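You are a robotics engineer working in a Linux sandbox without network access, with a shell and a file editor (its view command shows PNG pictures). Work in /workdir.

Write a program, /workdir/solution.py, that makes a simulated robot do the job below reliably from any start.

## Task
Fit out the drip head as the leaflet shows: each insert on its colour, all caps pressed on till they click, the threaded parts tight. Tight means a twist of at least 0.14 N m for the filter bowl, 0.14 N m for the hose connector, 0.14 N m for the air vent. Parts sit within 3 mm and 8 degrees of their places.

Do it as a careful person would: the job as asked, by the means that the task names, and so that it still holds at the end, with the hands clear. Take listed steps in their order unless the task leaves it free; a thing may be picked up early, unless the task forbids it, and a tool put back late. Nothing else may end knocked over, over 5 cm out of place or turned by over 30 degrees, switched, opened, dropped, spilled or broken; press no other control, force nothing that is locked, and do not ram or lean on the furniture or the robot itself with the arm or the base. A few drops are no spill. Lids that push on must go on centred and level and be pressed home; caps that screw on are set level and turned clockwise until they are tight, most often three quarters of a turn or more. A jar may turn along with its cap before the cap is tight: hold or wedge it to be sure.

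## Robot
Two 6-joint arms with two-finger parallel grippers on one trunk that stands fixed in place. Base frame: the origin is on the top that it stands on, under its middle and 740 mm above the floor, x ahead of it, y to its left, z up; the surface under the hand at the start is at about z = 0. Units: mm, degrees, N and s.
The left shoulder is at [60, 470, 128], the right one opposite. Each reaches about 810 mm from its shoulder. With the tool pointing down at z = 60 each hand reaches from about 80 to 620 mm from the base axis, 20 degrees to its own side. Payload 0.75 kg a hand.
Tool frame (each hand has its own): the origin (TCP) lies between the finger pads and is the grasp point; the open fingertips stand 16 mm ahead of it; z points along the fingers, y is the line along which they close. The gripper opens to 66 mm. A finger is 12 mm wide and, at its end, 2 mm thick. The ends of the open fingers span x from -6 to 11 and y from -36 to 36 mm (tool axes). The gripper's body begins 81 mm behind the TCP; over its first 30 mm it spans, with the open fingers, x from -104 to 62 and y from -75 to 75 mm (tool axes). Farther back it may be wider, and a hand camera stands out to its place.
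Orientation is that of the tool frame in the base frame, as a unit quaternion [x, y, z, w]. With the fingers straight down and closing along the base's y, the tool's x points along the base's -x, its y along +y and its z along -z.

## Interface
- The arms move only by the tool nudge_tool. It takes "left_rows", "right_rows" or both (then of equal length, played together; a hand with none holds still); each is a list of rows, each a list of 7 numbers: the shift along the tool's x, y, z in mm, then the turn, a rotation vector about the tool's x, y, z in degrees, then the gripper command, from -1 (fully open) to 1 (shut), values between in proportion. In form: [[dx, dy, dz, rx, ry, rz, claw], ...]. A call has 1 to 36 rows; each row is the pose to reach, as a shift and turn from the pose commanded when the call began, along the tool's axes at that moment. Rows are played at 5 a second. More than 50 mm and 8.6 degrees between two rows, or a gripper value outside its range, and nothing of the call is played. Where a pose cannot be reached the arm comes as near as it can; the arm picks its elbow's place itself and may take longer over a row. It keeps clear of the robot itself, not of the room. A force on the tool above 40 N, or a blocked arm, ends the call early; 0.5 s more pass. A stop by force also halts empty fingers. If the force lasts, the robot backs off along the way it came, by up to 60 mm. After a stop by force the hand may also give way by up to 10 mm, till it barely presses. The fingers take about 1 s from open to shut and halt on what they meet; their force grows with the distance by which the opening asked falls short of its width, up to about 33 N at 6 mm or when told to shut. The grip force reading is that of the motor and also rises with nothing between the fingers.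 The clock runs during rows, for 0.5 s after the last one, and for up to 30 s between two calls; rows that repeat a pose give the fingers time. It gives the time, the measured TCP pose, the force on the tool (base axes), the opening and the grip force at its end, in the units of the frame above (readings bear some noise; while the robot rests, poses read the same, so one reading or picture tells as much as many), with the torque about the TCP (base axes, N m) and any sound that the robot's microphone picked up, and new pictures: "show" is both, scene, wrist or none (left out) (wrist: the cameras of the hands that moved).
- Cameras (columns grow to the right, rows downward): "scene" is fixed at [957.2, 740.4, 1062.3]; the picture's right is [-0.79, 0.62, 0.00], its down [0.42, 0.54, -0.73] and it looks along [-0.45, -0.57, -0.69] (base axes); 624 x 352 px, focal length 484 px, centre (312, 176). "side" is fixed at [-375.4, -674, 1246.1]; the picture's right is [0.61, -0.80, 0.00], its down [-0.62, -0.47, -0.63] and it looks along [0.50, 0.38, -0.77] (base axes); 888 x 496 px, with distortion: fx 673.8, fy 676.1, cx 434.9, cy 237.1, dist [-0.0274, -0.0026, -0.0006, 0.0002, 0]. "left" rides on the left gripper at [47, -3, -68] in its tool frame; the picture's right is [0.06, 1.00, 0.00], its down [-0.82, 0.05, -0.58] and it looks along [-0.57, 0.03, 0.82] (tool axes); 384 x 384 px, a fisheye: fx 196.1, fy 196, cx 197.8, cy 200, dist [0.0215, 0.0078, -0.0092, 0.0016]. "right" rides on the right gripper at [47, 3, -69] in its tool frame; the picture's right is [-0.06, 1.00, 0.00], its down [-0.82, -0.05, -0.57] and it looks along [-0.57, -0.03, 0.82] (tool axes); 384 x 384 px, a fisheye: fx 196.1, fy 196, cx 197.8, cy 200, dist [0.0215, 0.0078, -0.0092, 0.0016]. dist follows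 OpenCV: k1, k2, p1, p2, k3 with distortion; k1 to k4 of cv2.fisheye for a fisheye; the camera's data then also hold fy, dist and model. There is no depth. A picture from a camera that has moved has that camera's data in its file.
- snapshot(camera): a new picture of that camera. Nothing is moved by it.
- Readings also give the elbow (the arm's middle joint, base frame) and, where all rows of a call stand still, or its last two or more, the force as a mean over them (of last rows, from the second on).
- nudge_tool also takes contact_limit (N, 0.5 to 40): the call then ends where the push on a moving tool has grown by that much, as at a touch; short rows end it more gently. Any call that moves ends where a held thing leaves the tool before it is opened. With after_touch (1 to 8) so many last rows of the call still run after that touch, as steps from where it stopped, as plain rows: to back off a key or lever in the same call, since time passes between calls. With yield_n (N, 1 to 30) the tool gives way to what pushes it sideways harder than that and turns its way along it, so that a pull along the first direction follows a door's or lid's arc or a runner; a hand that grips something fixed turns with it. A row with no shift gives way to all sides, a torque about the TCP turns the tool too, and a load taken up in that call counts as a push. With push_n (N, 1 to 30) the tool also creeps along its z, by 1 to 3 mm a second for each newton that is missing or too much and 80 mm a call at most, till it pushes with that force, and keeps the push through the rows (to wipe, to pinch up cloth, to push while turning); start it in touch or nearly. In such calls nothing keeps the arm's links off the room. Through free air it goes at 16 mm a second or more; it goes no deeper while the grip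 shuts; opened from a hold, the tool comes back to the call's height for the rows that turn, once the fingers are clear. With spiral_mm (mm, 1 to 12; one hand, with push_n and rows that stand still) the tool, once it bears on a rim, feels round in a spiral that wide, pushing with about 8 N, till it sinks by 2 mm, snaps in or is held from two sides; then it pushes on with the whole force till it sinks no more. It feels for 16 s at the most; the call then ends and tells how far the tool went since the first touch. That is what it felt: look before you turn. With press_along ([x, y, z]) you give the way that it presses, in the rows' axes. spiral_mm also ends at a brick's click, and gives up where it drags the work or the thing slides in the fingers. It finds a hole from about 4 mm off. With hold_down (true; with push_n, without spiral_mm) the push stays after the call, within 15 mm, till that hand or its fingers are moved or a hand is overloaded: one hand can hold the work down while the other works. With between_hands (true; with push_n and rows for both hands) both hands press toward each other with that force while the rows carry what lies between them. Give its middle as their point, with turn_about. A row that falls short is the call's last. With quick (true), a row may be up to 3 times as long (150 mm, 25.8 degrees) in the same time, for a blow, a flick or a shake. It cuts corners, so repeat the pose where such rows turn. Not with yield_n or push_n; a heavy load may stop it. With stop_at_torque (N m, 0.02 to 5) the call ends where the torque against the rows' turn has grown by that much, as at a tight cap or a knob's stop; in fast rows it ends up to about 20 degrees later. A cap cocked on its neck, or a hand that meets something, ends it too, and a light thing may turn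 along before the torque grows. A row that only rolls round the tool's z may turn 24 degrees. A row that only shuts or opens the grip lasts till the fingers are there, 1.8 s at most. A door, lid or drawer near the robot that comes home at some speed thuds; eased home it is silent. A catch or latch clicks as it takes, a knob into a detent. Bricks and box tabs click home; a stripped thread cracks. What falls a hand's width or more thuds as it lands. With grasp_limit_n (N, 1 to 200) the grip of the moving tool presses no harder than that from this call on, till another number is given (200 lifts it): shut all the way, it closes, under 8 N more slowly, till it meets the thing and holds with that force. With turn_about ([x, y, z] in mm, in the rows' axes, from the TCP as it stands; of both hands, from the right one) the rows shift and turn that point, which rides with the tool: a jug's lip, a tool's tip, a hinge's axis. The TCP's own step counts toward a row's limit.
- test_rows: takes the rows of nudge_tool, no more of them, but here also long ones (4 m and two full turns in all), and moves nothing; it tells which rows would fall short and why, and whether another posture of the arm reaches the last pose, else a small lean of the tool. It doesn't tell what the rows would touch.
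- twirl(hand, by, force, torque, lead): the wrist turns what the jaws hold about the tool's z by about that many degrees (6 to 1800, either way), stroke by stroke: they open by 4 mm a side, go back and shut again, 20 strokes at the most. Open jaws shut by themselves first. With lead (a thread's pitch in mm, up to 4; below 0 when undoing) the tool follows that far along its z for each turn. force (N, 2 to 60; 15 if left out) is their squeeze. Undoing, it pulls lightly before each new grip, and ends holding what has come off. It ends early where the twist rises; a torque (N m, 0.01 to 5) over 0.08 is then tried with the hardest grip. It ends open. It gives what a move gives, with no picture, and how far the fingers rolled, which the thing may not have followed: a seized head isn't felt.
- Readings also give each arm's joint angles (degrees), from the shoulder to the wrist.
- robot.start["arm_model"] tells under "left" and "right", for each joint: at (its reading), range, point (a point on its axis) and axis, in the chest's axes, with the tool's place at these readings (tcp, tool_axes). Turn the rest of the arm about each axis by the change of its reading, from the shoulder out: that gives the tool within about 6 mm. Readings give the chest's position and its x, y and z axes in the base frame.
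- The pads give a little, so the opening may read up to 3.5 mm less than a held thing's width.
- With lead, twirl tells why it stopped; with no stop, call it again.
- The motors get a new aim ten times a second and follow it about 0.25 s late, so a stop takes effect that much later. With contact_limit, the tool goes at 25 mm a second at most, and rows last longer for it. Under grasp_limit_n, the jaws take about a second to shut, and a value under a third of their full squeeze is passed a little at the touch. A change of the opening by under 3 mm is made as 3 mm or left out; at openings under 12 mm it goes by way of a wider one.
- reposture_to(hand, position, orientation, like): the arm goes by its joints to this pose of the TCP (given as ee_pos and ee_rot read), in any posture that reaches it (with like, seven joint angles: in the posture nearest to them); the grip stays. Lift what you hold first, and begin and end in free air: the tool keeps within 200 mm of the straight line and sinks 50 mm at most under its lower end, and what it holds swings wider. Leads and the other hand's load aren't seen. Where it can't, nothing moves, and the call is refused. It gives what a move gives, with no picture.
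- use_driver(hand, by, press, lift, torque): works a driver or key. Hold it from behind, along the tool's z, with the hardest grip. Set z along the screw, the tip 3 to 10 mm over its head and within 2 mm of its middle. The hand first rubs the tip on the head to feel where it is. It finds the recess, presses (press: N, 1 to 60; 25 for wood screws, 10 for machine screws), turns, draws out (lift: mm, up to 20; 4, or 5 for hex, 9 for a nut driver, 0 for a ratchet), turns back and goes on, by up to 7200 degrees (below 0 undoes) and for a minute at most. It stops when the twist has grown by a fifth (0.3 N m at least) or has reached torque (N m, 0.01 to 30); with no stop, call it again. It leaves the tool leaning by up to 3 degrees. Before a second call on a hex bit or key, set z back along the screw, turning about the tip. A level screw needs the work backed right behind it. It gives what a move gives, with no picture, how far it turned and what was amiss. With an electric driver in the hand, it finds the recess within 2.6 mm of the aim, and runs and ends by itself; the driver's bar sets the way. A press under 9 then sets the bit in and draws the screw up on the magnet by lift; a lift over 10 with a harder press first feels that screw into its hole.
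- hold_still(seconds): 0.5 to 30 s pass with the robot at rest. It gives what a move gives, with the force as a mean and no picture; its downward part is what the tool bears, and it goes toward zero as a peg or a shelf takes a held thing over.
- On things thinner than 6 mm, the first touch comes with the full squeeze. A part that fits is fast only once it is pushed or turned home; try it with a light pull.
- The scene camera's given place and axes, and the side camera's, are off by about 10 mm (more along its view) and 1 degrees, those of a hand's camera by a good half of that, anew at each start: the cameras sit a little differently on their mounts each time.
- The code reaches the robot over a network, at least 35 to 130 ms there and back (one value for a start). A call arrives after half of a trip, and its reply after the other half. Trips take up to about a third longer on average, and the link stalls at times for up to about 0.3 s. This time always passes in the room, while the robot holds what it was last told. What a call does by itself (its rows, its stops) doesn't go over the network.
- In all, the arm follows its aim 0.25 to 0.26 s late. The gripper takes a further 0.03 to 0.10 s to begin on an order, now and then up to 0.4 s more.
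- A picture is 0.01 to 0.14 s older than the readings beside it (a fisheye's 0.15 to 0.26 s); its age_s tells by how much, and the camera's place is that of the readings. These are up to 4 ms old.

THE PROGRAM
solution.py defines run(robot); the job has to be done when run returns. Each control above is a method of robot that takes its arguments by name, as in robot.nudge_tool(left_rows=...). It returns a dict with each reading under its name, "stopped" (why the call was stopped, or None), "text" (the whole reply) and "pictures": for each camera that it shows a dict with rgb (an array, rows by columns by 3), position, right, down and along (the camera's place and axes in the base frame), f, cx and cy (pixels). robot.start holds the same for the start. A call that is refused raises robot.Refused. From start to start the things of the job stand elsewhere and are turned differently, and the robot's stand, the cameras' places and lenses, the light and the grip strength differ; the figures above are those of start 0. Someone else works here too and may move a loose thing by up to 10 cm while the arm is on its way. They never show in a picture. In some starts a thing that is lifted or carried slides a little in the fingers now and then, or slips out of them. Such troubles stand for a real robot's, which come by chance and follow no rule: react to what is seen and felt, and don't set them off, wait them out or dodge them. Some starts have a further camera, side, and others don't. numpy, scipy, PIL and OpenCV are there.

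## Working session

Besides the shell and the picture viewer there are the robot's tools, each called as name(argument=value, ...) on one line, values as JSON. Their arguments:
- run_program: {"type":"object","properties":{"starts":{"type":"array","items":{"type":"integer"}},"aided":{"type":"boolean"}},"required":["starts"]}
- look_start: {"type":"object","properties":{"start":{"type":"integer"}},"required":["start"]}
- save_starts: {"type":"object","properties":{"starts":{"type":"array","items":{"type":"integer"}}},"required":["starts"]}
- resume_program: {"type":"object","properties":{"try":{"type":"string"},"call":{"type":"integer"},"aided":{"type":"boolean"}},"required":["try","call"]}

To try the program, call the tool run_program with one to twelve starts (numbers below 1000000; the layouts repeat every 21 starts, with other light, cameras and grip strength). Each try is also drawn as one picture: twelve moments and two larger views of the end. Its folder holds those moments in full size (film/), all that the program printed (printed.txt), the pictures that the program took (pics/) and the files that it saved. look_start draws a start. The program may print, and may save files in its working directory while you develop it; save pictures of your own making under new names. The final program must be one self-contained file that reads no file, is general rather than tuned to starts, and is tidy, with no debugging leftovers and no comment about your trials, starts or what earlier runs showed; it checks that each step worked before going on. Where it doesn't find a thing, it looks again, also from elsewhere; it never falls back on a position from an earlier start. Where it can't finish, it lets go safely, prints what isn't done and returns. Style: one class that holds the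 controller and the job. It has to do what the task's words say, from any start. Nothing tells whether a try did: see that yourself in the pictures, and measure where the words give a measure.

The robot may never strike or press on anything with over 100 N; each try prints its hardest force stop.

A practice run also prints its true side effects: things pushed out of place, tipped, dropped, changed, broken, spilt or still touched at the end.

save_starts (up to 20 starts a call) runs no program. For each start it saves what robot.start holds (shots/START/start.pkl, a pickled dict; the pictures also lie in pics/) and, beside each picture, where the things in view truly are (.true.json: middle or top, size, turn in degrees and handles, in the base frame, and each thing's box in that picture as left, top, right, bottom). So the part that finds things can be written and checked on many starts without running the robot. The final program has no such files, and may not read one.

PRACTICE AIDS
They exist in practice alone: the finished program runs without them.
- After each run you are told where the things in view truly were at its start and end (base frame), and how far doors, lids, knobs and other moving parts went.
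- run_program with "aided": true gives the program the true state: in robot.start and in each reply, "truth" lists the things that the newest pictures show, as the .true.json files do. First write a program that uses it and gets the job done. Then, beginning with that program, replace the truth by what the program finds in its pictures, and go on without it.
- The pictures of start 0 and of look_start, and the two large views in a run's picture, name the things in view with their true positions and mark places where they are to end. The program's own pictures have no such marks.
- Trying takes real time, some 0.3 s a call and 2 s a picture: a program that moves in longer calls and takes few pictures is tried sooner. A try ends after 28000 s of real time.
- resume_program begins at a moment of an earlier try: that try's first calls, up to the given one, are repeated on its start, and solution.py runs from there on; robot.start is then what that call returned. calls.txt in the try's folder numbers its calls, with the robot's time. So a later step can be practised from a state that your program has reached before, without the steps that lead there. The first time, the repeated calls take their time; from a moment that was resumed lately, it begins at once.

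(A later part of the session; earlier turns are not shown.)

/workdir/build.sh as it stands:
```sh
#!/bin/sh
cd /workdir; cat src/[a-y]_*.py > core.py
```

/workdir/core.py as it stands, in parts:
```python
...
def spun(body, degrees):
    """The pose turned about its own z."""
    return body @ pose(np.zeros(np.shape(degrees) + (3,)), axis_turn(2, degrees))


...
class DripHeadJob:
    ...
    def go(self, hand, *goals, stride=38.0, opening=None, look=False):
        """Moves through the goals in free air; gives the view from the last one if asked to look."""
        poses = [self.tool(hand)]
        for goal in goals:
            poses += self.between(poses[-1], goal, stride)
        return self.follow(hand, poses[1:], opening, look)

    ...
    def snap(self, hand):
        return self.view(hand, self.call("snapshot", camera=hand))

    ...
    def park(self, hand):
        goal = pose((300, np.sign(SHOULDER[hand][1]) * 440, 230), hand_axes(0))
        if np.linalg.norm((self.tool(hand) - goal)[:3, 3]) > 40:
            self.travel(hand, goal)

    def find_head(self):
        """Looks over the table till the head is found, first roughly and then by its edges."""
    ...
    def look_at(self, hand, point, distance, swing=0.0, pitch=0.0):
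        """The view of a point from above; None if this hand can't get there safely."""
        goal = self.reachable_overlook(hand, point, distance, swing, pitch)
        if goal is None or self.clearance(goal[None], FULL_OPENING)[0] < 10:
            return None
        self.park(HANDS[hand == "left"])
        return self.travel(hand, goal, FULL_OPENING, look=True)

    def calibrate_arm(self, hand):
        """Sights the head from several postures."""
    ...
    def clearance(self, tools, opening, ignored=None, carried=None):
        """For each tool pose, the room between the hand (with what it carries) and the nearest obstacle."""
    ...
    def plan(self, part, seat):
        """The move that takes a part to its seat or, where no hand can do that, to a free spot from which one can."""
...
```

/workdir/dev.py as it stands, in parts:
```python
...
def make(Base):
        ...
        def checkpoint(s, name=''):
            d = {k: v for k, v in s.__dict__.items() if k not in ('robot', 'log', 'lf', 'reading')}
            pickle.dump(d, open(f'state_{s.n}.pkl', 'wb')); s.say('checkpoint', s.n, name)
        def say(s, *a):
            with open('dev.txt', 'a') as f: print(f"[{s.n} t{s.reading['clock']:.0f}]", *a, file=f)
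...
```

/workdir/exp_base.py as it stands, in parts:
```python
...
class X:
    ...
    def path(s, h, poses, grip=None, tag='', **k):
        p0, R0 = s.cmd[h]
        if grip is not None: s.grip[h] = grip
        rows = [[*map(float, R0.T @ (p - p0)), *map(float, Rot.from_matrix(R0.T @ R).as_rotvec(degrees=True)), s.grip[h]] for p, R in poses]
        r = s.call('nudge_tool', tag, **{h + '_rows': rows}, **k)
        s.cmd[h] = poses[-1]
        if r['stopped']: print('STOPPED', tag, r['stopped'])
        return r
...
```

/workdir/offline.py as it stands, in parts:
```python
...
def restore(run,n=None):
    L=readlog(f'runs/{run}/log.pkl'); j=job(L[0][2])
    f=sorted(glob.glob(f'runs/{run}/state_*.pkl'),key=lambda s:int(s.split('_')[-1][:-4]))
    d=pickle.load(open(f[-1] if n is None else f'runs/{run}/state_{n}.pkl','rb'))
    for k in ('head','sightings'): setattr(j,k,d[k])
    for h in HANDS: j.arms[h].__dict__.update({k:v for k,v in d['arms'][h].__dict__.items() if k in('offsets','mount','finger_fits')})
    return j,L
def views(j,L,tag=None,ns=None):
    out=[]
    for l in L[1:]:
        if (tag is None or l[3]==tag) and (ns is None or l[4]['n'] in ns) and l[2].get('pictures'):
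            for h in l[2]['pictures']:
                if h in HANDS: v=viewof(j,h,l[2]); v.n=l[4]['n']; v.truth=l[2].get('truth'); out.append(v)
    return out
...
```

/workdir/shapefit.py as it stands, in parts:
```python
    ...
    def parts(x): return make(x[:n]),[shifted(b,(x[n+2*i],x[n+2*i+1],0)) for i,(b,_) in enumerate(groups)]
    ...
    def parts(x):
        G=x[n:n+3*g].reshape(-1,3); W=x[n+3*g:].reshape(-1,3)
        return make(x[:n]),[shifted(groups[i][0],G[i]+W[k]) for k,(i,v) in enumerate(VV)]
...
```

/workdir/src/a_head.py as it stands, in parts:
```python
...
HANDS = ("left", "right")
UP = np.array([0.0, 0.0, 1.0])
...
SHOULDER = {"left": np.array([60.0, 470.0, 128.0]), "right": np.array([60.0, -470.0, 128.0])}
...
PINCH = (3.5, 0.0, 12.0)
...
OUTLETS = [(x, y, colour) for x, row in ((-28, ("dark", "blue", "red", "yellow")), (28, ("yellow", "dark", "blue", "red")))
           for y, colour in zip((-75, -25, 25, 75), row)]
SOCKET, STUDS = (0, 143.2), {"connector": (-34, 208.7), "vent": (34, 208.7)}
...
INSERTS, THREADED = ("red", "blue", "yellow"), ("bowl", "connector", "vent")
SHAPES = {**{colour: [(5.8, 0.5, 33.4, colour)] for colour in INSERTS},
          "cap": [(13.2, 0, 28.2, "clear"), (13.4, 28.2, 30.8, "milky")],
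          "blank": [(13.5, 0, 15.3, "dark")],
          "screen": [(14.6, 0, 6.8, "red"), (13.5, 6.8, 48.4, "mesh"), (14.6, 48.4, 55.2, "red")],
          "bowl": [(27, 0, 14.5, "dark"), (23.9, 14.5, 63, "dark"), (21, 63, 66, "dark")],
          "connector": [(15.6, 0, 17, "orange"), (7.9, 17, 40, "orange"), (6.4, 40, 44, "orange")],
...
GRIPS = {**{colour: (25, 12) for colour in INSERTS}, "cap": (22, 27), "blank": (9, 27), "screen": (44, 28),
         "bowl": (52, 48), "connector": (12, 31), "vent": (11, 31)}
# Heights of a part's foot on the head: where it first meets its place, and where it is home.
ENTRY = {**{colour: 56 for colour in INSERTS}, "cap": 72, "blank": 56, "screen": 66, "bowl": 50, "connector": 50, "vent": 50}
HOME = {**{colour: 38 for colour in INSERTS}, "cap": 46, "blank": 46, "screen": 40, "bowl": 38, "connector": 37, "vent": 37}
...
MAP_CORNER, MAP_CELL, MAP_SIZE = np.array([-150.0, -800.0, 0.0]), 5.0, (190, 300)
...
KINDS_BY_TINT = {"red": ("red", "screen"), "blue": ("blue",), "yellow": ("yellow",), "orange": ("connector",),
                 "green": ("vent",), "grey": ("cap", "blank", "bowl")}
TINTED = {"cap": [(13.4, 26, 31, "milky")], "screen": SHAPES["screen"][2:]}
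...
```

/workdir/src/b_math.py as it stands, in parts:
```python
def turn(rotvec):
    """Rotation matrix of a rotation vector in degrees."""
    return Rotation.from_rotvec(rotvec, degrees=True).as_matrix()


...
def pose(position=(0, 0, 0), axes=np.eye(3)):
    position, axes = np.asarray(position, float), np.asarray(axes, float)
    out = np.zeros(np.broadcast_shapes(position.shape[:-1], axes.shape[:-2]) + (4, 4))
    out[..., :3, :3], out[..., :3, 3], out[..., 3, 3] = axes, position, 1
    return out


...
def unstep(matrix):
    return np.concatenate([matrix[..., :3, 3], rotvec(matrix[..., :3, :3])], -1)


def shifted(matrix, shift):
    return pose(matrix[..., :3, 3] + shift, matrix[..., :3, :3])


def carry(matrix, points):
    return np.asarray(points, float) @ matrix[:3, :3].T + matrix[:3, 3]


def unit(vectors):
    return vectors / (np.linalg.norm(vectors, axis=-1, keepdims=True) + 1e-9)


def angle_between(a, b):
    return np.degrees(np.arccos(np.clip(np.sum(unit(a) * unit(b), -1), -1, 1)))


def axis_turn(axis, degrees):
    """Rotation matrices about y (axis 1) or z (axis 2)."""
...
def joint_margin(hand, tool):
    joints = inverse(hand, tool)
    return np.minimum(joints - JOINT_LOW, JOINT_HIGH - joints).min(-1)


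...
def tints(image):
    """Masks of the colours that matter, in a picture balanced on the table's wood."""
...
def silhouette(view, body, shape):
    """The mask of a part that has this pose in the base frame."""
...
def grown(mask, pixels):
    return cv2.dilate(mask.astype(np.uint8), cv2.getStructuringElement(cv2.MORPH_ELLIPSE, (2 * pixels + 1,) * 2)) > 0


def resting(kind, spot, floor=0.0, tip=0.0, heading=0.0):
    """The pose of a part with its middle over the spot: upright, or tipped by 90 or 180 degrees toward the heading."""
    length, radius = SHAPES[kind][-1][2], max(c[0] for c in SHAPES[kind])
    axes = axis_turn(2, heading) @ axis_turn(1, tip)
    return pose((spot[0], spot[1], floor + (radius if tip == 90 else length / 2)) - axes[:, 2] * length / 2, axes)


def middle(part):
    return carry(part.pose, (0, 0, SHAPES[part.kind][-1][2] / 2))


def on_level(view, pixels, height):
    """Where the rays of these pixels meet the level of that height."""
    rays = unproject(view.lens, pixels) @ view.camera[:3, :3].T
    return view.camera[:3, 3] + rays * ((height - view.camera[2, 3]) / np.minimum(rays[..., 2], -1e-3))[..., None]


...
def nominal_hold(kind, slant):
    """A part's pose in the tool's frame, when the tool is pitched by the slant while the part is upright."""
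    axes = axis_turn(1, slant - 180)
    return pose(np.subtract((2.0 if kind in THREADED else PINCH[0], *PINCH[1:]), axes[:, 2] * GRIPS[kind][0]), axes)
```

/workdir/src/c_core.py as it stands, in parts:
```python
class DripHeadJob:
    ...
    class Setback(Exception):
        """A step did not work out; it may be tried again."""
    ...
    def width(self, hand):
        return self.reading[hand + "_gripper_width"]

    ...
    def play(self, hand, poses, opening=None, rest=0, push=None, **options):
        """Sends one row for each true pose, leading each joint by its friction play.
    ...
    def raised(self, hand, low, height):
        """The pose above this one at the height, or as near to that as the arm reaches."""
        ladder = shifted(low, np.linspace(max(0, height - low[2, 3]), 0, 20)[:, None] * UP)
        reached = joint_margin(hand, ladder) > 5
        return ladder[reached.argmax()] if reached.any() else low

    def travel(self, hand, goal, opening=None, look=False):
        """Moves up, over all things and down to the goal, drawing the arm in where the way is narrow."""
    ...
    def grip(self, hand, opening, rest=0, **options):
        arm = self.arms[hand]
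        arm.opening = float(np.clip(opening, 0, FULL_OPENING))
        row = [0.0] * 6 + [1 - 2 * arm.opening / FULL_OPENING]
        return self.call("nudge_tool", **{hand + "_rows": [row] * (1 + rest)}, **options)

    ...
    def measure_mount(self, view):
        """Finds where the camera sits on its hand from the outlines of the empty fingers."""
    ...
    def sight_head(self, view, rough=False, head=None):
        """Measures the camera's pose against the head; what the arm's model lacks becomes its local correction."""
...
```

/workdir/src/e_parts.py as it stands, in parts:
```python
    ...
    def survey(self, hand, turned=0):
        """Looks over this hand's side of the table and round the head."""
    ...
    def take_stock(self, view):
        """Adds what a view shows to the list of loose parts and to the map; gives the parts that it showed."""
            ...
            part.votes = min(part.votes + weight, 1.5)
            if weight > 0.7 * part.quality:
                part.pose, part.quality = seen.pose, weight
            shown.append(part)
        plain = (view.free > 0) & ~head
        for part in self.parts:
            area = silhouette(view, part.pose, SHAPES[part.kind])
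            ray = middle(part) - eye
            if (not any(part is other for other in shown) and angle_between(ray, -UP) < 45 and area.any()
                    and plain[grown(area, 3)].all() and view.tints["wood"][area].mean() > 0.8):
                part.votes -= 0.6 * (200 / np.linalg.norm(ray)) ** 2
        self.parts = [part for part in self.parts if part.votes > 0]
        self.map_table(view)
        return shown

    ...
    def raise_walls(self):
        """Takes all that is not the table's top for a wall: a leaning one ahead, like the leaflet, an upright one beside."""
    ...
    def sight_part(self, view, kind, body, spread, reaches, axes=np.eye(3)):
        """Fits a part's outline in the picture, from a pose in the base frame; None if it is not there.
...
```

```bash
cd /workdir && cat > src/g_hands.py <<'E'

    # ------------------------------------------------------------------ picking up

    def inspect(self, point, distance=190):
        """Takes stock of what lies round a point, with the nearer free hand that gets there."""
        for hand in sorted(HANDS, key=lambda hand: np.linalg.norm(SHOULDER[hand] - point)):
            for swing in (self.chance.uniform(-40, 40), 0, 70, -70):
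                view = not self.arms[hand].held and self.look_at(hand, point, distance, swing)
                if view:
                    return self.take_stock(view)
        return []

    def locate(self, view, part, reaches):
        """Measures a loose part's pose by its outline; False if the view doesn't show it."""
        lying = abs(part.pose[2, 2]) < 0.7
        fit = self.sight_part(view, part.kind, part.pose, (4, 4, 1.2, 0.01, 0.01, 10 if lying else 0.01), reaches)
        if fit is None:
            return False
        tint = next(tint for tint, kinds in KINDS_BY_TINT.items() if part.kind in kinds)
        area = silhouette(view, fit.pose, TINTED.get(part.kind, SHAPES[part.kind])) & (view.free > 0)
        if not area.any() or view.tints[tint][area].mean() < 0.3:
            return False
        part.pose, part.quality, part.votes = fit.pose, 2.0, 1.5
        return True

    def pick(self, part, move):
        """Takes a part between the fingertips and lifts it, correcting the aim on the way down."""
        hand, arm, kind, planned = move.hand, self.arms[move.hand], part.kind, part.pose
        self.park(HANDS[hand == "left"])
        arm.local = np.eye(4)
        hover = max(40, 75 - carry(move.pick, PINCH)[2])
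        view = self.travel(hand, self.raised(hand, move.pick, move.pick[2, 3] + hover), move.opening, look=True)
        part.quality = 0.0
        self.take_stock(view)
        if not (among(part, self.parts) and part.kind == kind and self.locate(view, part, (8, 6, 4, 3, 2, 2))):
            part.votes, part.quality = min(part.votes, 0.3), 0.0
            raise self.Setback(f"the {kind} part is not where it was seen")
        tool = displacement(kind, planned, part.pose) @ move.pick
        change = unstep(np.linalg.inv(move.pick) @ tool)
        if (np.linalg.norm(change[:3]) > 12 or np.linalg.norm(change[3:]) > 15 or joint_margin(hand, tool) < 2
                or self.clearance(tool[None], move.opening, part)[0] < 0):
            raise self.Setback(f"the {kind} part has to be taken another way")
        self.locate(self.go(hand, shifted(tool, 15 * UP), stride=10, look=True), part, (4, 3, 2, 2))
        tool = displacement(kind, planned, part.pose) @ move.pick
        self.descend(hand, tool)
        if np.linalg.norm(carry(self.tool(hand), PINCH) - carry(tool, PINCH)) > 4:
            raise self.Setback(f"the fingers did not get down round the {kind} part")
        body = tool @ move.hold
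        self.grip(hand, 0)
        self.parts = [other for other in self.parts if other is not part]
        arm.held, arm.hold = part, np.linalg.inv(self.tool(hand)) @ body
        arm.hold[1, 3] = 0
        self.check_grip(hand)
        self.measure_hold(self.go(hand, self.raised(hand, tool, tool[2, 3] + 45), stride=12, look=True), 1.0)

    def check_grip(self, hand):
        kind = self.arms[hand].held.kind
        if not -4.5 < self.width(hand) - GRIPS[kind][1] < 2.5:
            raise self.Setback(f"the {kind} part is not in the {hand} hand as it should be")

    def measure_hold(self, view, doubt):
        """Measures how the part sits in the fingers: about as before, unless a slip explains the picture better."""
        arm, tool = self.arms[view.hand], self.tool(view.hand)
        self.check_grip(view.hand)
        same, slipped = (self.sight_part(view, arm.held.kind, tool @ arm.hold, spread, reaches, tool[:3, :3])
                         for spread, reaches in ((doubt * np.array([1, 0.5, 0.7, 0.7, 1.5, 0.01]), (4, 3, 2, 2)),
                                                 ((2.5, 0.4, 4, 0.7, 8, 0.01), (10, 8, 6, 4, 3, 2, 2))))
        fit = slipped if slipped and slipped.count > 1.3 * (same.count if same else 0) else same
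        if fit:
            arm.hold = np.linalg.inv(tool) @ fit.pose
        return fit

    # ------------------------------------------------------------------ putting down

    def descend(self, hand, goal, stride=3.5, **options):
        """Goes down in even steps, which the joints follow best, and sideways to the goal's line at the first of them."""
        drop = self.tool(hand)[2, 3] - goal[2, 3]
        count = int(max(1, round(abs(drop) / stride)))
        reply = self.play(hand, shifted(goal, np.linspace(drop, 0, count + 1)[1:, None] * UP), **options)
        if reply["stopped"]:
            raise self.Setback(f"the {hand} hand was stopped: {reply['stopped']}")
        return reply

    def foot(self, hand):
        return (self.tool(hand) @ self.arms[hand].hold)[:3, 3]

    def holding(self, hand, body, height):
        """The tool pose that has the held part at this upright pose, with its foot at this height."""
        return shifted(body, (height - body[2, 3]) * UP) @ np.linalg.inv(self.arms[hand].hold)

    def release(self, hand):
        """Takes the push off, opens the fingers a little and rises; gives the view from there."""
        arm, tool = self.arms[hand], self.tool(hand)
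        self.play(hand, [tool])
        self.grip(hand, self.width(hand) + 10)
        arm.held = arm.hold = None
        return self.go(hand, self.raised(hand, tool, tool[2, 3] + 45), stride=10, look=True)

    def set_down(self, hand, body):
        """Stands the held part on a free spot of the table."""
        part = self.arms[hand].held
        self.measure_hold(self.travel(hand, self.holding(hand, body, 25), look=True), 0.4)
        self.descend(hand, self.holding(hand, body, -1.5))
        part.pose, part.quality = resting(part.kind, self.foot(hand)), 0.0
        view = self.release(hand)
        self.parts.append(part)
        self.take_stock(view)

    def enter(self, hand, body):
        """Lowers the held part into, or over, its place on the head; if it lands on the rim, aims afresh."""
        kind = self.arms[hand].held.kind
        entry, hover = ENTRY[kind], ENTRY[kind] + 17
        view = self.travel(hand, self.holding(hand, body, hover), look=True)
        for trial in range(8):
            self.sight_head(view)
            self.measure_hold(view, 0.4 if trial == 0 else 1.0)
            aim = shifted(body, 1.2 * (trial > 1) * axis_turn(2, 150 * trial)[:, 0])
            self.descend(hand, self.holding(hand, aim, entry + 4))
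            self.descend(hand, self.holding(hand, aim, entry - 6))
            if self.foot(hand)[2] < entry - 3:
                return
            view = self.go(hand, self.holding(hand, body, hover), stride=6, look=True)
        raise self.Setback(f"the {kind} part would not go into its place")

    def press(self, hand, body, force):
        """Pushes the held part straight down toward its home; tells whether a click was heard."""
        home = HOME[self.arms[hand].held.kind]
        goal = self.holding(hand, body, home)
        reply = self.play(hand, [goal] * 5, push=np.linspace(0, force, 5))
        return "snap" in str(reply.get("heard"))

    def install(self, hand, body):
        part = self.arms[hand].held
        self.enter(hand, body)
        if part.kind in THREADED:
            self.screw(hand, body)
        else:
            self.descend(hand, self.holding(hand, body, HOME[part.kind]))
            if part.kind in ("cap", "blank"):
                if not any(self.press(hand, body, force) for force in (12, 22, 28)):
                    raise self.Setback(f"the {part.kind} part did not click")
        part.seat = carry(np.linalg.inv(self.head), body[:3, 3])
        self.fitted.append(part)
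        return self.release(hand)
E
cat > src/h_job.py <<'E'

    # ------------------------------------------------------------------ the job

    def get_ready(self):
        for hand in HANDS:
            self.measure_mount(self.view(hand, self.robot.start))
        self.find_head()
        for hand in HANDS:
            self.calibrate_arm(hand)
        for hand in HANDS[::-1]:
            self.survey(hand)
        self.raise_walls()

    def choose(self, kind):
        """The loose part of this kind that is surest to be there."""
        for turned in (12, -12, 24, None):
            known = [part for part in self.parts if part.kind == kind and self.on_table(part)]
            for part in sorted(known, key=lambda part: part.failures - min(part.votes, 0.6) - (part.pose[2, 2] > 0.7)):
                if part.quality < 0.25 and among(part, self.parts):
                    if not among(part, self.inspect(middle(part))):
                        self.parts = [other for other in self.parts if other is not part]
                if among(part, self.parts) and part.kind == kind:
                    return part
            if turned is not None:
                for hand in HANDS[::-1]:
                    self.survey(hand, turned)
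        raise self.Setback(f"no {kind} part was found")

    def on_table(self, part):
        cell = np.clip((middle(part) - MAP_CORNER)[:2] / MAP_CELL, 0, np.subtract(MAP_SIZE, 1)).round().astype(int)
        return grown(self.table, 5)[tuple(cell)]

    def fit(self, kind, spot):
        """Brings one part to its seat on the head."""
        seat, part = self.head @ pose((*spot, HOME[kind])), None
        for attempt in range(10):
            try:
                if part is None or not among(part, self.parts) or part.kind != kind or part.quality < 0.25:
                    part = self.choose(kind)
                move = self.plan(part, seat)
                self.pick(part, move)
                if move.goal is seat:
                    return self.install(move.hand, move.place @ move.hold)
                self.set_down(move.hand, move.place @ move.hold)
            except self.Setback as setback:
                self.recover(setback, part)
        raise self.Setback(f"the {kind} part could not be fitted")

    def recover(self, setback, part):
        if part:
            part.failures += 1
        for hand, arm in self.arms.items():
            if arm.held:
                raise setback
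            tool = self.tool(hand)
            if tool[2, 3] < 80:
                self.go(hand, self.raised(hand, tool, 90), stride=12)
E
python - <<'E'
p='/workdir/src/b_math.py'; s=open(p).read()
s=s.replace('''def on_level(''','''def among(part, parts):
    return any(part is other for other in parts)


def displacement(kind, old, new):
    """The least motion that takes a part from one pose to the other, whichever end is which."""
    centre = (0, 0, SHAPES[kind][-1][2] / 2)
    axis = new[:3, 2] if new[:3, 2] @ old[:3, 2] >= 0 else -new[:3, 2]
    axes = turn(unit(np.cross(old[:3, 2], axis)) * angle_between(old[:3, 2], axis))
    return pose(carry(new, centre) - axes @ carry(old, centre), axes)


def on_level(''')
s=s.replace("(2.0 if kind in THREADED else PINCH[0], *PINCH[1:])","(1.0 if kind in THREADED else PINCH[0], *PINCH[1:])")
open(p,'w').write(s)
p='/workdir/src/e_parts.py'; s=open(p).read()
s=s.replace("not any(part is other for other in shown)","not among(part, shown)")
open(p,'w').write(s)
p='/workdir/src/a_head.py'; s=open(p).read()
s=s.replace('''"cap": 72, "blank": 56, "screen": 66, "bowl": 50,''','''"cap": 56, "blank": 56, "screen": 66, "bowl": 50,''')
open(p,'w').write(s)
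p='/workdir/src/g_hands.py'; s=open(p).read()
s=s.replace('''        entry, hover = ENTRY[kind], ENTRY[kind] + 17
''','''        entry = ENTRY[kind]
        hover = max(entry + 17, {"cap": 82, "bowl": 108}.get(kind, 0))
''')
open(p,'w').write(s)
E
./build.sh; cat > t31.py <<'E'
from offline import *
import sys
STEPS=[(c,(x,y)) for x,y,c in OUTLETS if c!='dark']+[('cap',(x,y)) for x,y,c in OUTLETS if c!='dark']+[('blank',(x,y)) for x,y,c in OUTLETS if c=='dark']+[('screen',SOCKET),('bowl',SOCKET)]+list(STUDS.items())
runs=sys.argv[1:] or ['008_start13','008_start23','008_start9','008_start1']+[f'007_start{s}' for s in (0,6,10,11,15,19,20)]
for run in runs:
    j,L=restore(run)
    for v in views(j,L,'survey'): j.take_stock(v)
    j.raise_walls(); out=[]; t0=time.time()
    for kind,spot in STEPS:
        P=sorted([p for p in j.parts if p.kind==kind and j.on_table(p)],key=lambda p:-min(p.votes,.6)-(p.pose[2,2]>.7))
        if not P: out.append(f'{kind}:NONE'); continue
        p=P[0]; seat=j.head@pose((*spot,HOME[kind])); txt=kind+':'
        try:
            for k in range(3):
                m=j.plan(p,seat); sl=np.degrees(np.arctan2(m.hold[0,2],-m.hold[2,2]))
                txt+=f'{m.hand[0]}{sl:.0f}({m.cost:.0f})'
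                if m.goal is seat: break
                p.pose=m.goal; txt+='>'
        except j.Setback as e: txt+=f'FAIL{middle(p).round()}'
        out.append(txt); j.parts=[q for q in j.parts if q is not p]; p.seat=(*spot,HOME[kind]); j.fitted.append(p)
    print(run,round(time.time()-t0,1),' '.join(out))
E
python t31.py
```

```text
008_start13 6.7 blue:r12(8) red:r12(8) yellow:r-0(4) yellow:FAIL[198. 619.  17.] blue:FAIL[ 198. -342.    6.] red:r-0(4) cap:r-0(0) cap:r-0(0) cap:r-0(0) cap:r-0(0) cap:r-0(1) cap:r-0(0) blank:r-0(1) blank:r-0(1) screen:l12(4) bowl:l-0(4) connector:l-0(0) vent:r-0(5)
008_start23 2.5 blue:r-0(4) red:r-0(4) yellow:r-0(5) yellow:r12(13) blue:r-0(4) red:r-0(4) cap:r-0(0) cap:r-0(0) cap:r-0(1) cap:r-12(2) cap:r-12(1) cap:r-0(0) blank:r-0(1) blank:r-0(1) screen:l-0(0) bowl:l-0(0) connector:l-0(0) vent:l-0(0)
008_start9 4.2 blue:r-0(5) red:r-0(4) yellow:r-0(5) yellow:r-0(4) blue:r-0(4) red:FAIL[ 267. -381.    6.] cap:r-0(0) cap:r-0(0) cap:r-0(0) cap:r-0(0) cap:r-0(0) cap:r-12(2) blank:r-0(1) blank:r-0(1) screen:l-0(0) bowl:l-0(1) connector:l-0(0) vent:l-0(0)
008_start1 2.4 blue:r-0(4) red:r-0(4) yellow:l-0(4) yellow:r-0(4) blue:r-0(4) red:r-0(7) cap:r-0(0) cap:r-0(0) cap:r-0(0) cap:r-0(0) cap:r-0(0) cap:l-12(2) blank:r-0(1) blank:r-12(3) screen:l-0(0) bowl:l-0(0) connector:l-0(0) vent:l-0(0)
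007_start0 4.5 blue:r-0(4) red:r-0(4) yellow:r-0(4) yellow:r-0(8) blue:r-0(4) red:l-42(31)>l-0(7) cap:r-0(0) cap:r-0(0) cap:r-0(0) cap:r-0(0) cap:r-0(0) cap:NONE blank:r-0(1) blank:r-0(1) screen:l-0(0) bowl:l-0(0) connector:l-0(0) vent:l-0(0)
007_start6 4.3 blue:r-0(4) red:r-0(4) yellow:r-0(4) yellow:FAIL[ 164. -384.    6.] blue:r-0(4) red:r-12(8) cap:l-24(2) cap:l-12(1) cap:r-0(0) cap:r-0(0) cap:r-0(0) cap:r-12(1) blank:r-0(1) blank:r-0(2) screen:l-0(0) bowl:l-0(0) connector:l-0(0) vent:l-0(0)
007_start10 4.0 blue:r-0(4) red:r-0(4) yellow:r-0(4) yellow:r-0(4) blue:FAIL[420. -46.   6.] red:r-12(7) cap:r-0(0) cap:r-0(0) cap:r-0(0) cap:r-0(1) cap:r-0(0) cap:l-12(2) blank:r-0(1) blank:r-12(3) screen:l-0(0) bowl:l-0(0) connector:l-0(1) vent:l-0(0)
007_start11 6.9 blue:r-0(4) red:r-0(4) yellow:r12(10) yellow:r-0(4) blue:r-0(4) red:FAIL[ 268. -131.   29.] cap:r-0(0) cap:r-0(0) cap:r-0(0) cap:r-0(0) cap:r-0(0) cap:r-12(2) blank:r-0(1) blank:r-0(1) screen:l-0(1) bowl:l-0(0) connector:NONE vent:l-0(0)
007_start15 5.7 blue:r-0(4) red:r-0(4) yellow:r-0(4) yellow:r12(8) blue:FAIL[ 214. -159.   29.] red:r-0(4) cap:r-0(0) cap:r-0(0) cap:r-0(0) cap:r-0(1) cap:r-0(0) cap:r-0(1) blank:r-0(1) blank:r-0(1) screen:l-0(0) bowl:l-0(0) connector:l-0(0) vent:l-0(0)
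007_start19 1.5 blue:r-0(4) red:r-0(4) yellow:r-0(4) yellow:r-0(4) blue:r-0(4) red:r-12(7) cap:r-0(0) cap:r-0(0) cap:r-0(0) cap:r-0(0) cap:r-0(0) cap:NONE blank:r-0(1) blank:r-0(1) screen:l-0(0) bowl:l-0(0) connector:l-0(0) vent:l-0(0)
007_start20 3.8 blue:r-0(5) red:r-0(4) yellow:r-0(4) yellow:r-0(4) blue:r-0(4) red:FAIL[ 396. -215.    6.] cap:r-0(0) cap:r-0(0) cap:r30(10)>r-0(0) cap:r-0(0) cap:r12(3) cap:l-12(2) blank:r-0(1) blank:r-0(1) screen:l-0(0) bowl:l-0(0) connector:l-0(0) vent:l-0(0)
```

```bash
cd /workdir && cat >> dev.py <<'E'
def traced(Base):
    from core import unstep, carry, middle, PINCH, angle_between, UP, HANDS
    class T(make(Base)):
        def call(s, name, **k):
            r = super().call(name, **k)
            extra = {x: r[x] for x in r if x in ('stopped', 'heard') and r[x] or 'reach' in x}
            if extra: s.say('   !', extra)
            return r
        def near(s, p, d=30):
            T = [t for t in (s.truth or []) if np.linalg.norm(np.array(t['centre'])[:2] - p[:2]) < d]
            return [(t['name'][:9], t['centre'], t['tilt'], t['foot_top_z']) for t in T]
        def plan(s, part, seat):
            m = super().plan(part, seat)
            s.say('plan', part.kind, middle(part), 'up' if part.pose[2, 2] > .7 else 'LYING', m.hand, 'slant', round(np.degrees(np.arctan2(m.hold[0, 2], -m.hold[2, 2]))), 'cost', round(m.cost, 1), 'direct' if m.goal is seat else f'RELAY {m.goal[:3,3]}')
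            return m
        def locate(s, view, part, *a, **k):
            old = part.pose; ok = super().locate(view, part, *a, **k); s.say('  locate', ok, part.pose[:3, 3], 'moved', (part.pose - old)[:3, 3]); return ok
        def measure_hold(s, view, *a):
            arm = s.arms[view.hand]; old = arm.hold; f = super().measure_hold(view, *a)
            s.say('  hold', arm.hold[:3, 3], arm.hold[:2, 2], 'd', (arm.hold - old)[:3, 3], f and (f.count, round(float(f.share), 2)), 'w', s.width(view.hand)); return f
        def sight_head(s, view, *a, **k):
            r = super().sight_head(view, *a, **k)
            if s.walls is not None: s.say('  head', r and (r.count, round(float(r.share), 2)), unstep(s.arms[view.hand].local))
            return r
        def state(s, hand, goal=None):
            arm = s.arms[hand]; P = arm.hold[:3, 3] if arm.held else PINCH; t = s.tool(hand); out = ['z %.1f' % carry(t, P)[2]]
            if goal is not None: out += ['err', carry(t, P) - carry(goal, P), 'tilt %.1f' % angle_between(t[:3, 2], goal[:3, 2])]
            return out + ['F', s.reading[hand + '_force'], 'M', s.reading[hand + '_moment']]
        def descend(s, hand, goal, *a, **k):
            r = super().descend(hand, goal, *a, **k); s.say('  desc', *s.state(hand, goal)); return r
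        def press(s, hand, body, force, *a, **k):
            r = super().press(hand, body, force, *a, **k); s.say('  press', force, r, *s.state(hand, s.holding(hand, body, body[2, 3]))); return r
        def release(s, hand, *a, **k):
            p = s.foot(hand); v = super().release(hand, *a, **k); s.say('  released', s.near(p)); return v
        def recover(s, setback, *a, **k):
            s.say('SETBACK', setback); return super().recover(setback, *a, **k)
        def fit(s, kind, spot, *a, **k):
            s.tag = kind; s.say('=====', kind, spot); r = super().fit(kind, spot, *a, **k); s.checkpoint(); return r
        def get_ready(s):
            s.tag = 'survey'; super().get_ready()
            for h, a in s.arms.items(): s.say(h, 'offs', a.offsets, (a.mount - a.given_mount)[:3, 3])
            s.say('head', unstep(s.head), [(p.kind, *middle(p).round().astype(int).tolist(), round(float(p.votes), 2)) for p in s.parts]); s.checkpoint()
    return T
E
cat > solution.py <<'E'
import sys,os; sys.path.insert(0,'/workdir')
from core import *
import dev, traceback
START=int(os.getcwd().split('start')[-1])
class J(dev.traced(DripHeadJob)):
    def screw(s,hand,body):
        arm=s.arms[hand]; kind=arm.held.kind
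        if START==9:
            for k in range(4):
                r=s.call('twirl',hand=hand,by=360,force=20,torque=0.2,lead=3); s.say('twirl',r['text'][-700:],*s.state(hand))
                if 'twist' in r['text']: break
            return
        for stroke in range(5):
            b=s.tool(hand)@arm.hold; b=pose(np.r_[body[:2,3],b[2,3]],axis_turn(2,np.degrees(np.arctan2(b[1,0],b[0,0]))))
            for k in range(4):
                z=s.foot(hand)[2]
                P=[s.holding(hand,spun(b,-(k*28+7*i)),z-0.1*i) for i in range(1,5)]
                r=s.play(hand,P,push=4)
                s.say('  turn',stroke,k,'lag6 %.2f'%arm.lag[5],*s.state(hand,P[-1]),'w',s.width(hand))
                if abs(s.reading[hand+'_moment'][2])>.3: s.say('tight'); return
            t=s.tool(hand); s.play(hand,[t]); s.grip(hand,s.width(hand)+10,show='wrist'); s.say('   ',s.near(s.foot(hand)))
            z=s.foot(hand)[2]; s.play(hand,[s.holding(hand,spun(b,-(112-7*i)),z) for i in range(1,17)]); s.grip(hand,0)
    def enter(s,hand,body):
        kind=s.arms[hand].held.kind
        if kind not in THREADED: return super().enter(hand,body)
        view=s.travel(hand,s.holding(hand,body,108 if kind=='bowl' else 67),look=True); s.sight_head(view); s.measure_hold(view,.4)
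        for z in (54,47,43,39):
            s.descend(hand,s.holding(hand,body,z))
            if s.foot(hand)[2]>z+2.5: break
        s.snap(hand); s.say('   ',s.near(s.foot(hand)))
def run(robot):
    s=J(robot)
    STEPS=[(c,(x,y)) for x,y,c in OUTLETS if c!='dark']+[('cap',(x,y)) for x,y,c in OUTLETS if c!='dark']+[('blank',(x,y)) for x,y,c in OUTLETS if c=='dark']+[('screen',SOCKET),('bowl',SOCKET)]+list(STUDS.items())
    try:
        s.get_ready()
        for kind,spot in (STEPS[14:] if START in (9,13) else STEPS): s.fit(kind,spot)
    except Exception: s.say(traceback.format_exc())
E
```

```text
(no output)
```

run_program(starts=[13,23,9,1], aided=true)

```text
start 13: the program ran to its end; ended at 220 s after 100 calls; force stops 0; side effects: none; picture: runs/009_start13/film.png
truly, at the start (base frame, mm): red flow insert middle [102.0, -54.0, 17.0], turned 14.0 degrees; blue flow insert middle [187.0, -566.0, 17.0], turned -101.0 degrees; yellow flow insert middle [395.0, -516.0, 17.0], turned 85.0 degrees; yellow flow insert middle [100.0, -340.0, 6.0], turned 142.0 degrees; red flow insert middle [91.0, 10.0, 17.0], turned 88.0 degrees; blue flow insert middle [197.0, -340.0, 6.0], turned 11.0 degrees; filter screen middle [10.0, 95.0, 28.0], turned 159.0 degrees; clear outlet cap middle [129.0, -272.0, 21.0], turned -126.0 degrees; clear outlet cap middle [192.0, -239.0, 21.0], turned -51.0 degrees; blanking cap middle [409.0, -378.0, 8.0], turned -25.0 degrees; clear outlet cap middle [374.0, -219.0, 21.0], turned -179.0 degrees; clear outlet cap middle [356.0, -331.0, 21.0], turned -127.0 degrees; clear outlet cap middle [512.0, -423.0, 21.0], turned 72.0 degrees; clear outlet cap middle [439.0, -118.0, 21.0], turned 55.0 degrees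; blanking cap middle [342.0, -518.0, 8.0], turned -4.0 degrees; filter bowl middle [432.0, 294.0, 33.0], turned -35.0 degrees
truly, at the end (base frame, mm): red flow insert middle [102.0, -54.0, 17.0], turned 14.0 degrees; blue flow insert middle [187.0, -566.0, 17.0], turned -101.0 degrees; yellow flow insert middle [395.0, -516.0, 17.0], turned 85.0 degrees; yellow flow insert middle [100.0, -340.0, 6.0], turned 142.0 degrees; red flow insert middle [91.0, 10.0, 17.0], turned 88.0 degrees; blue flow insert middle [197.0, -340.0, 6.0], turned 11.0 degrees; filter screen middle [280.0, -27.0, 66.0], turned 106.0 degrees; clear outlet cap middle [129.0, -272.0, 21.0], turned -126.0 degrees; clear outlet cap middle [192.0, -239.0, 21.0], turned -51.0 degrees; blanking cap middle [409.0, -378.0, 8.0], turned -25.0 degrees; clear outlet cap middle [374.0, -219.0, 21.0], turned -179.0 degrees; clear outlet cap middle [356.0, -331.0, 21.0], turned -127.0 degrees; clear outlet cap middle [512.0, -423.0, 21.0], turned 72.0 degrees; clear outlet cap middle [439.0, -118.0, 21.0], turned 55.0 degrees; blanking cap middle [342.0, -518.0, 8.0], turned -4.0 degrees; filter bowl middle [374.0, 247.0, 26.0], turned -51.0 degrees

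start 23: the program ran to its end; ended at 275 s after 140 calls; force stops 0; side effects: dh cap1 is still touched; picture: runs/009_start23/film.png
truly, at the start (base frame, mm): red flow insert middle [248.0, -259.0, 17.0], turned 127.0 degrees; blue flow insert middle [452.0, -368.0, 17.0], turned 86.0 degrees; yellow flow insert middle [355.0, -583.0, 17.0], turned 82.0 degrees; yellow flow insert middle [191.0, -492.0, 17.0], turned -160.0 degrees; red flow insert middle [482.0, -405.0, 17.0], turned 175.0 degrees; blue flow insert middle [400.0, -268.0, 17.0], turned 75.0 degrees; filter screen middle [351.0, 240.0, 28.0], turned -86.0 degrees; clear outlet cap middle [453.0, -34.0, 21.0], turned 77.0 degrees; clear outlet cap middle [462.0, -173.0, 21.0], turned 73.0 degrees; blanking cap middle [465.0, -483.0, 8.0], turned 137.0 degrees; clear outlet cap middle [472.0, -97.0, 21.0], turned -160.0 degrees; clear outlet cap middle [297.0, -530.0, 21.0], turned 28.0 degrees; clear outlet cap middle [211.0, 19.0, 21.0], turned -137.0 degrees; clear outlet cap middle [150.0, -367.0, 21.0], turned 102.0 degrees; blanking cap middle [61.0, -279.0, 8.0], turned 106.0 degrees; filter bowl middle [138.0, -50.0, 33.0], turned -85.0 degrees
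truly, at the end (base frame, mm): red flow insert middle [358.0, -45.0, 55.0], turned 128.0 degrees; blue flow insert middle [302.0, -145.0, 55.0], turned 87.0 degrees; yellow flow insert middle [358.0, -195.0, 55.0], turned 62.0 degrees; yellow flow insert middle [302.0, -45.0, 55.0], turned -109.0 degrees; red flow insert middle [302.0, -95.0, 55.0], turned -134.0 degrees; blue flow insert middle [358.0, -95.0, 55.0], turned 96.0 degrees; filter screen middle [351.0, 240.0, 28.0], turned -86.0 degrees; clear outlet cap middle [453.0, -34.0, 21.0], turned 77.0 degrees; clear outlet cap middle [302.0, -145.0, 67.0], turned 56.0 degrees; blanking cap middle [465.0, -483.0, 8.0], turned 137.0 degrees; clear outlet cap middle [472.0, -97.0, 21.0], turned -160.0 degrees; clear outlet cap middle [297.0, -530.0, 21.0], turned 28.0 degrees; clear outlet cap middle [211.0, 19.0, 21.0], turned -137.0 degrees; clear outlet cap middle [150.0, -367.0, 21.0], turned 102.0 degrees; blanking cap middle [61.0, -279.0, 8.0], turned 106.0 degrees; filter bowl middle [138.0, -50.0, 33.0], turned -85.0 degrees

start 9: the program ran to its end; ended at 734 s after 111 calls; force stops 0; side effects: dh vent is still touched; picture: runs/009_start9/film.png
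truly, at the start (base frame, mm): red flow insert middle [263.0, -381.0, 6.0], turned -70.0 degrees; blue flow insert middle [188.0, -204.0, 17.0], turned -135.0 degrees; yellow flow insert middle [204.0, -431.0, 17.0], turned 92.0 degrees; yellow flow insert middle [199.0, 50.0, 17.0], turned -48.0 degrees; red flow insert middle [138.0, -125.0, 17.0], turned 106.0 degrees; blue flow insert middle [407.0, -511.0, 17.0], turned -33.0 degrees; filter screen middle [434.0, 173.0, 28.0], turned 176.0 degrees; clear outlet cap middle [445.0, -120.0, 21.0], turned -28.0 degrees; clear outlet cap middle [568.0, -437.0, 21.0], turned 47.0 degrees; blanking cap middle [418.0, -378.0, 8.0], turned 103.0 degrees; clear outlet cap middle [343.0, -450.0, 21.0], turned -104.0 degrees; clear outlet cap middle [476.0, -58.0, 21.0], turned 71.0 degrees; clear outlet cap middle [56.0, -288.0, 21.0], turned -9.0 degrees; clear outlet cap middle [514.0, -232.0, 21.0], turned -126.0 degrees; blanking cap middle [442.0, -241.0, 8.0], turned -31.0 degrees; filter bowl middle [462.0, 98.0, 33.0], turned -48.0 degrees
truly, at the end (base frame, mm): red flow insert middle [263.0, -381.0, 6.0], turned -70.0 degrees; blue flow insert middle [188.0, -204.0, 17.0], turned -135.0 degrees; yellow flow insert middle [204.0, -431.0, 17.0], turned 92.0 degrees; yellow flow insert middle [199.0, 50.0, 17.0], turned -48.0 degrees; red flow insert middle [138.0, -125.0, 17.0], turned 106.0 degrees; blue flow insert middle [407.0, -511.0, 17.0], turned -33.0 degrees; filter screen middle [329.0, 73.0, 66.0], turned -131.0 degrees; clear outlet cap middle [445.0, -120.0, 21.0], turned -28.0 degrees; clear outlet cap middle [568.0, -437.0, 21.0], turned 47.0 degrees; blanking cap middle [418.0, -378.0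, 8.0], turned 103.0 degrees; clear outlet cap middle [343.0, -450.0, 21.0], turned -104.0 degrees; clear outlet cap middle [476.0, -58.0, 21.0], turned 71.0 degrees; clear outlet cap middle [56.0, -288.0, 21.0], turned -9.0 degrees; clear outlet cap middle [514.0, -232.0, 21.0], turned -126.0 degrees; blanking cap middle [442.0, -241.0, 8.0], turned -31.0 degrees; filter bowl middle [330.0, 73.0, 80.0], turned 115.0 degrees

start 1: the program ran to its end; ended at 265 s after 134 calls; force stops 0; side effects: dh cap3 is still touched; picture: runs/009_start1/film.png
truly, at the start (base frame, mm): red flow insert middle [136.0, -90.0, 17.0], turned 170.0 degrees; blue flow insert middle [384.0, -219.0, 17.0], turned -105.0 degrees; yellow flow insert middle [266.0, -438.0, 17.0], turned 170.0 degrees; yellow flow insert middle [229.0, 34.0, 17.0], turned -12.0 degrees; red flow insert middle [440.0, -334.0, 17.0], turned -50.0 degrees; blue flow insert middle [370.0, -348.0, 17.0], turned 24.0 degrees; filter screen middle [136.0, 44.0, 28.0], turned 157.0 degrees; clear outlet cap middle [212.0, -137.0, 21.0], turned 1.0 degrees; clear outlet cap middle [338.0, -279.0, 21.0], turned 29.0 degrees; blanking cap middle [492.0, -46.0, 8.0], turned 87.0 degrees; clear outlet cap middle [498.0, -394.0, 21.0], turned 180.0 degrees; clear outlet cap middle [482.0, 70.0, 21.0], turned 119.0 degrees; clear outlet cap middle [146.0, -137.0, 21.0], turned 178.0 degrees; clear outlet cap middle [386.0, -440.0, 21.0], turned -145.0 degrees; blanking cap middle [417.0, -270.0, 8.0], turned 115.0 degrees; filter bowl middle [431.0, 157.0, 33.0], turned -21.0 degrees
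truly, at the end (base frame, mm): red flow insert middle [357.0, 5.0, 55.0], turned 148.0 degrees; blue flow insert middle [302.0, -95.0, 55.0], turned -86.0 degrees; yellow flow insert middle [358.0, -145.0, 55.0], turned -142.0 degrees; yellow flow insert middle [302.0, 5.0, 55.0], turned -23.0 degrees; red flow insert middle [301.0, -45.0, 55.0], turned -11.0 degrees; blue flow insert middle [358.0, -45.0, 55.0], turned 68.0 degrees; filter screen middle [136.0, 44.0, 28.0], turned 157.0 degrees; clear outlet cap middle [212.0, -137.0, 21.0], turned 1.0 degrees; clear outlet cap middle [338.0, -279.0, 21.0], turned 29.0 degrees; blanking cap middle [492.0, -46.0, 8.0], turned 87.0 degrees; clear outlet cap middle [301.0, -97.0, 68.0], turned -132.0 degrees; clear outlet cap middle [482.0, 70.0, 21.0], turned 119.0 degrees; clear outlet cap middle [146.0, -137.0, 21.0], turned 178.0 degrees; clear outlet cap middle [386.0, -440.0, 21.0], turned -145.0 degrees; blanking cap middle [417.0, -270.0, 8.0], turned 115.0 degrees; filter bowl middle [431.0, 157.0, 33.0], turned -21.0 degrees
```

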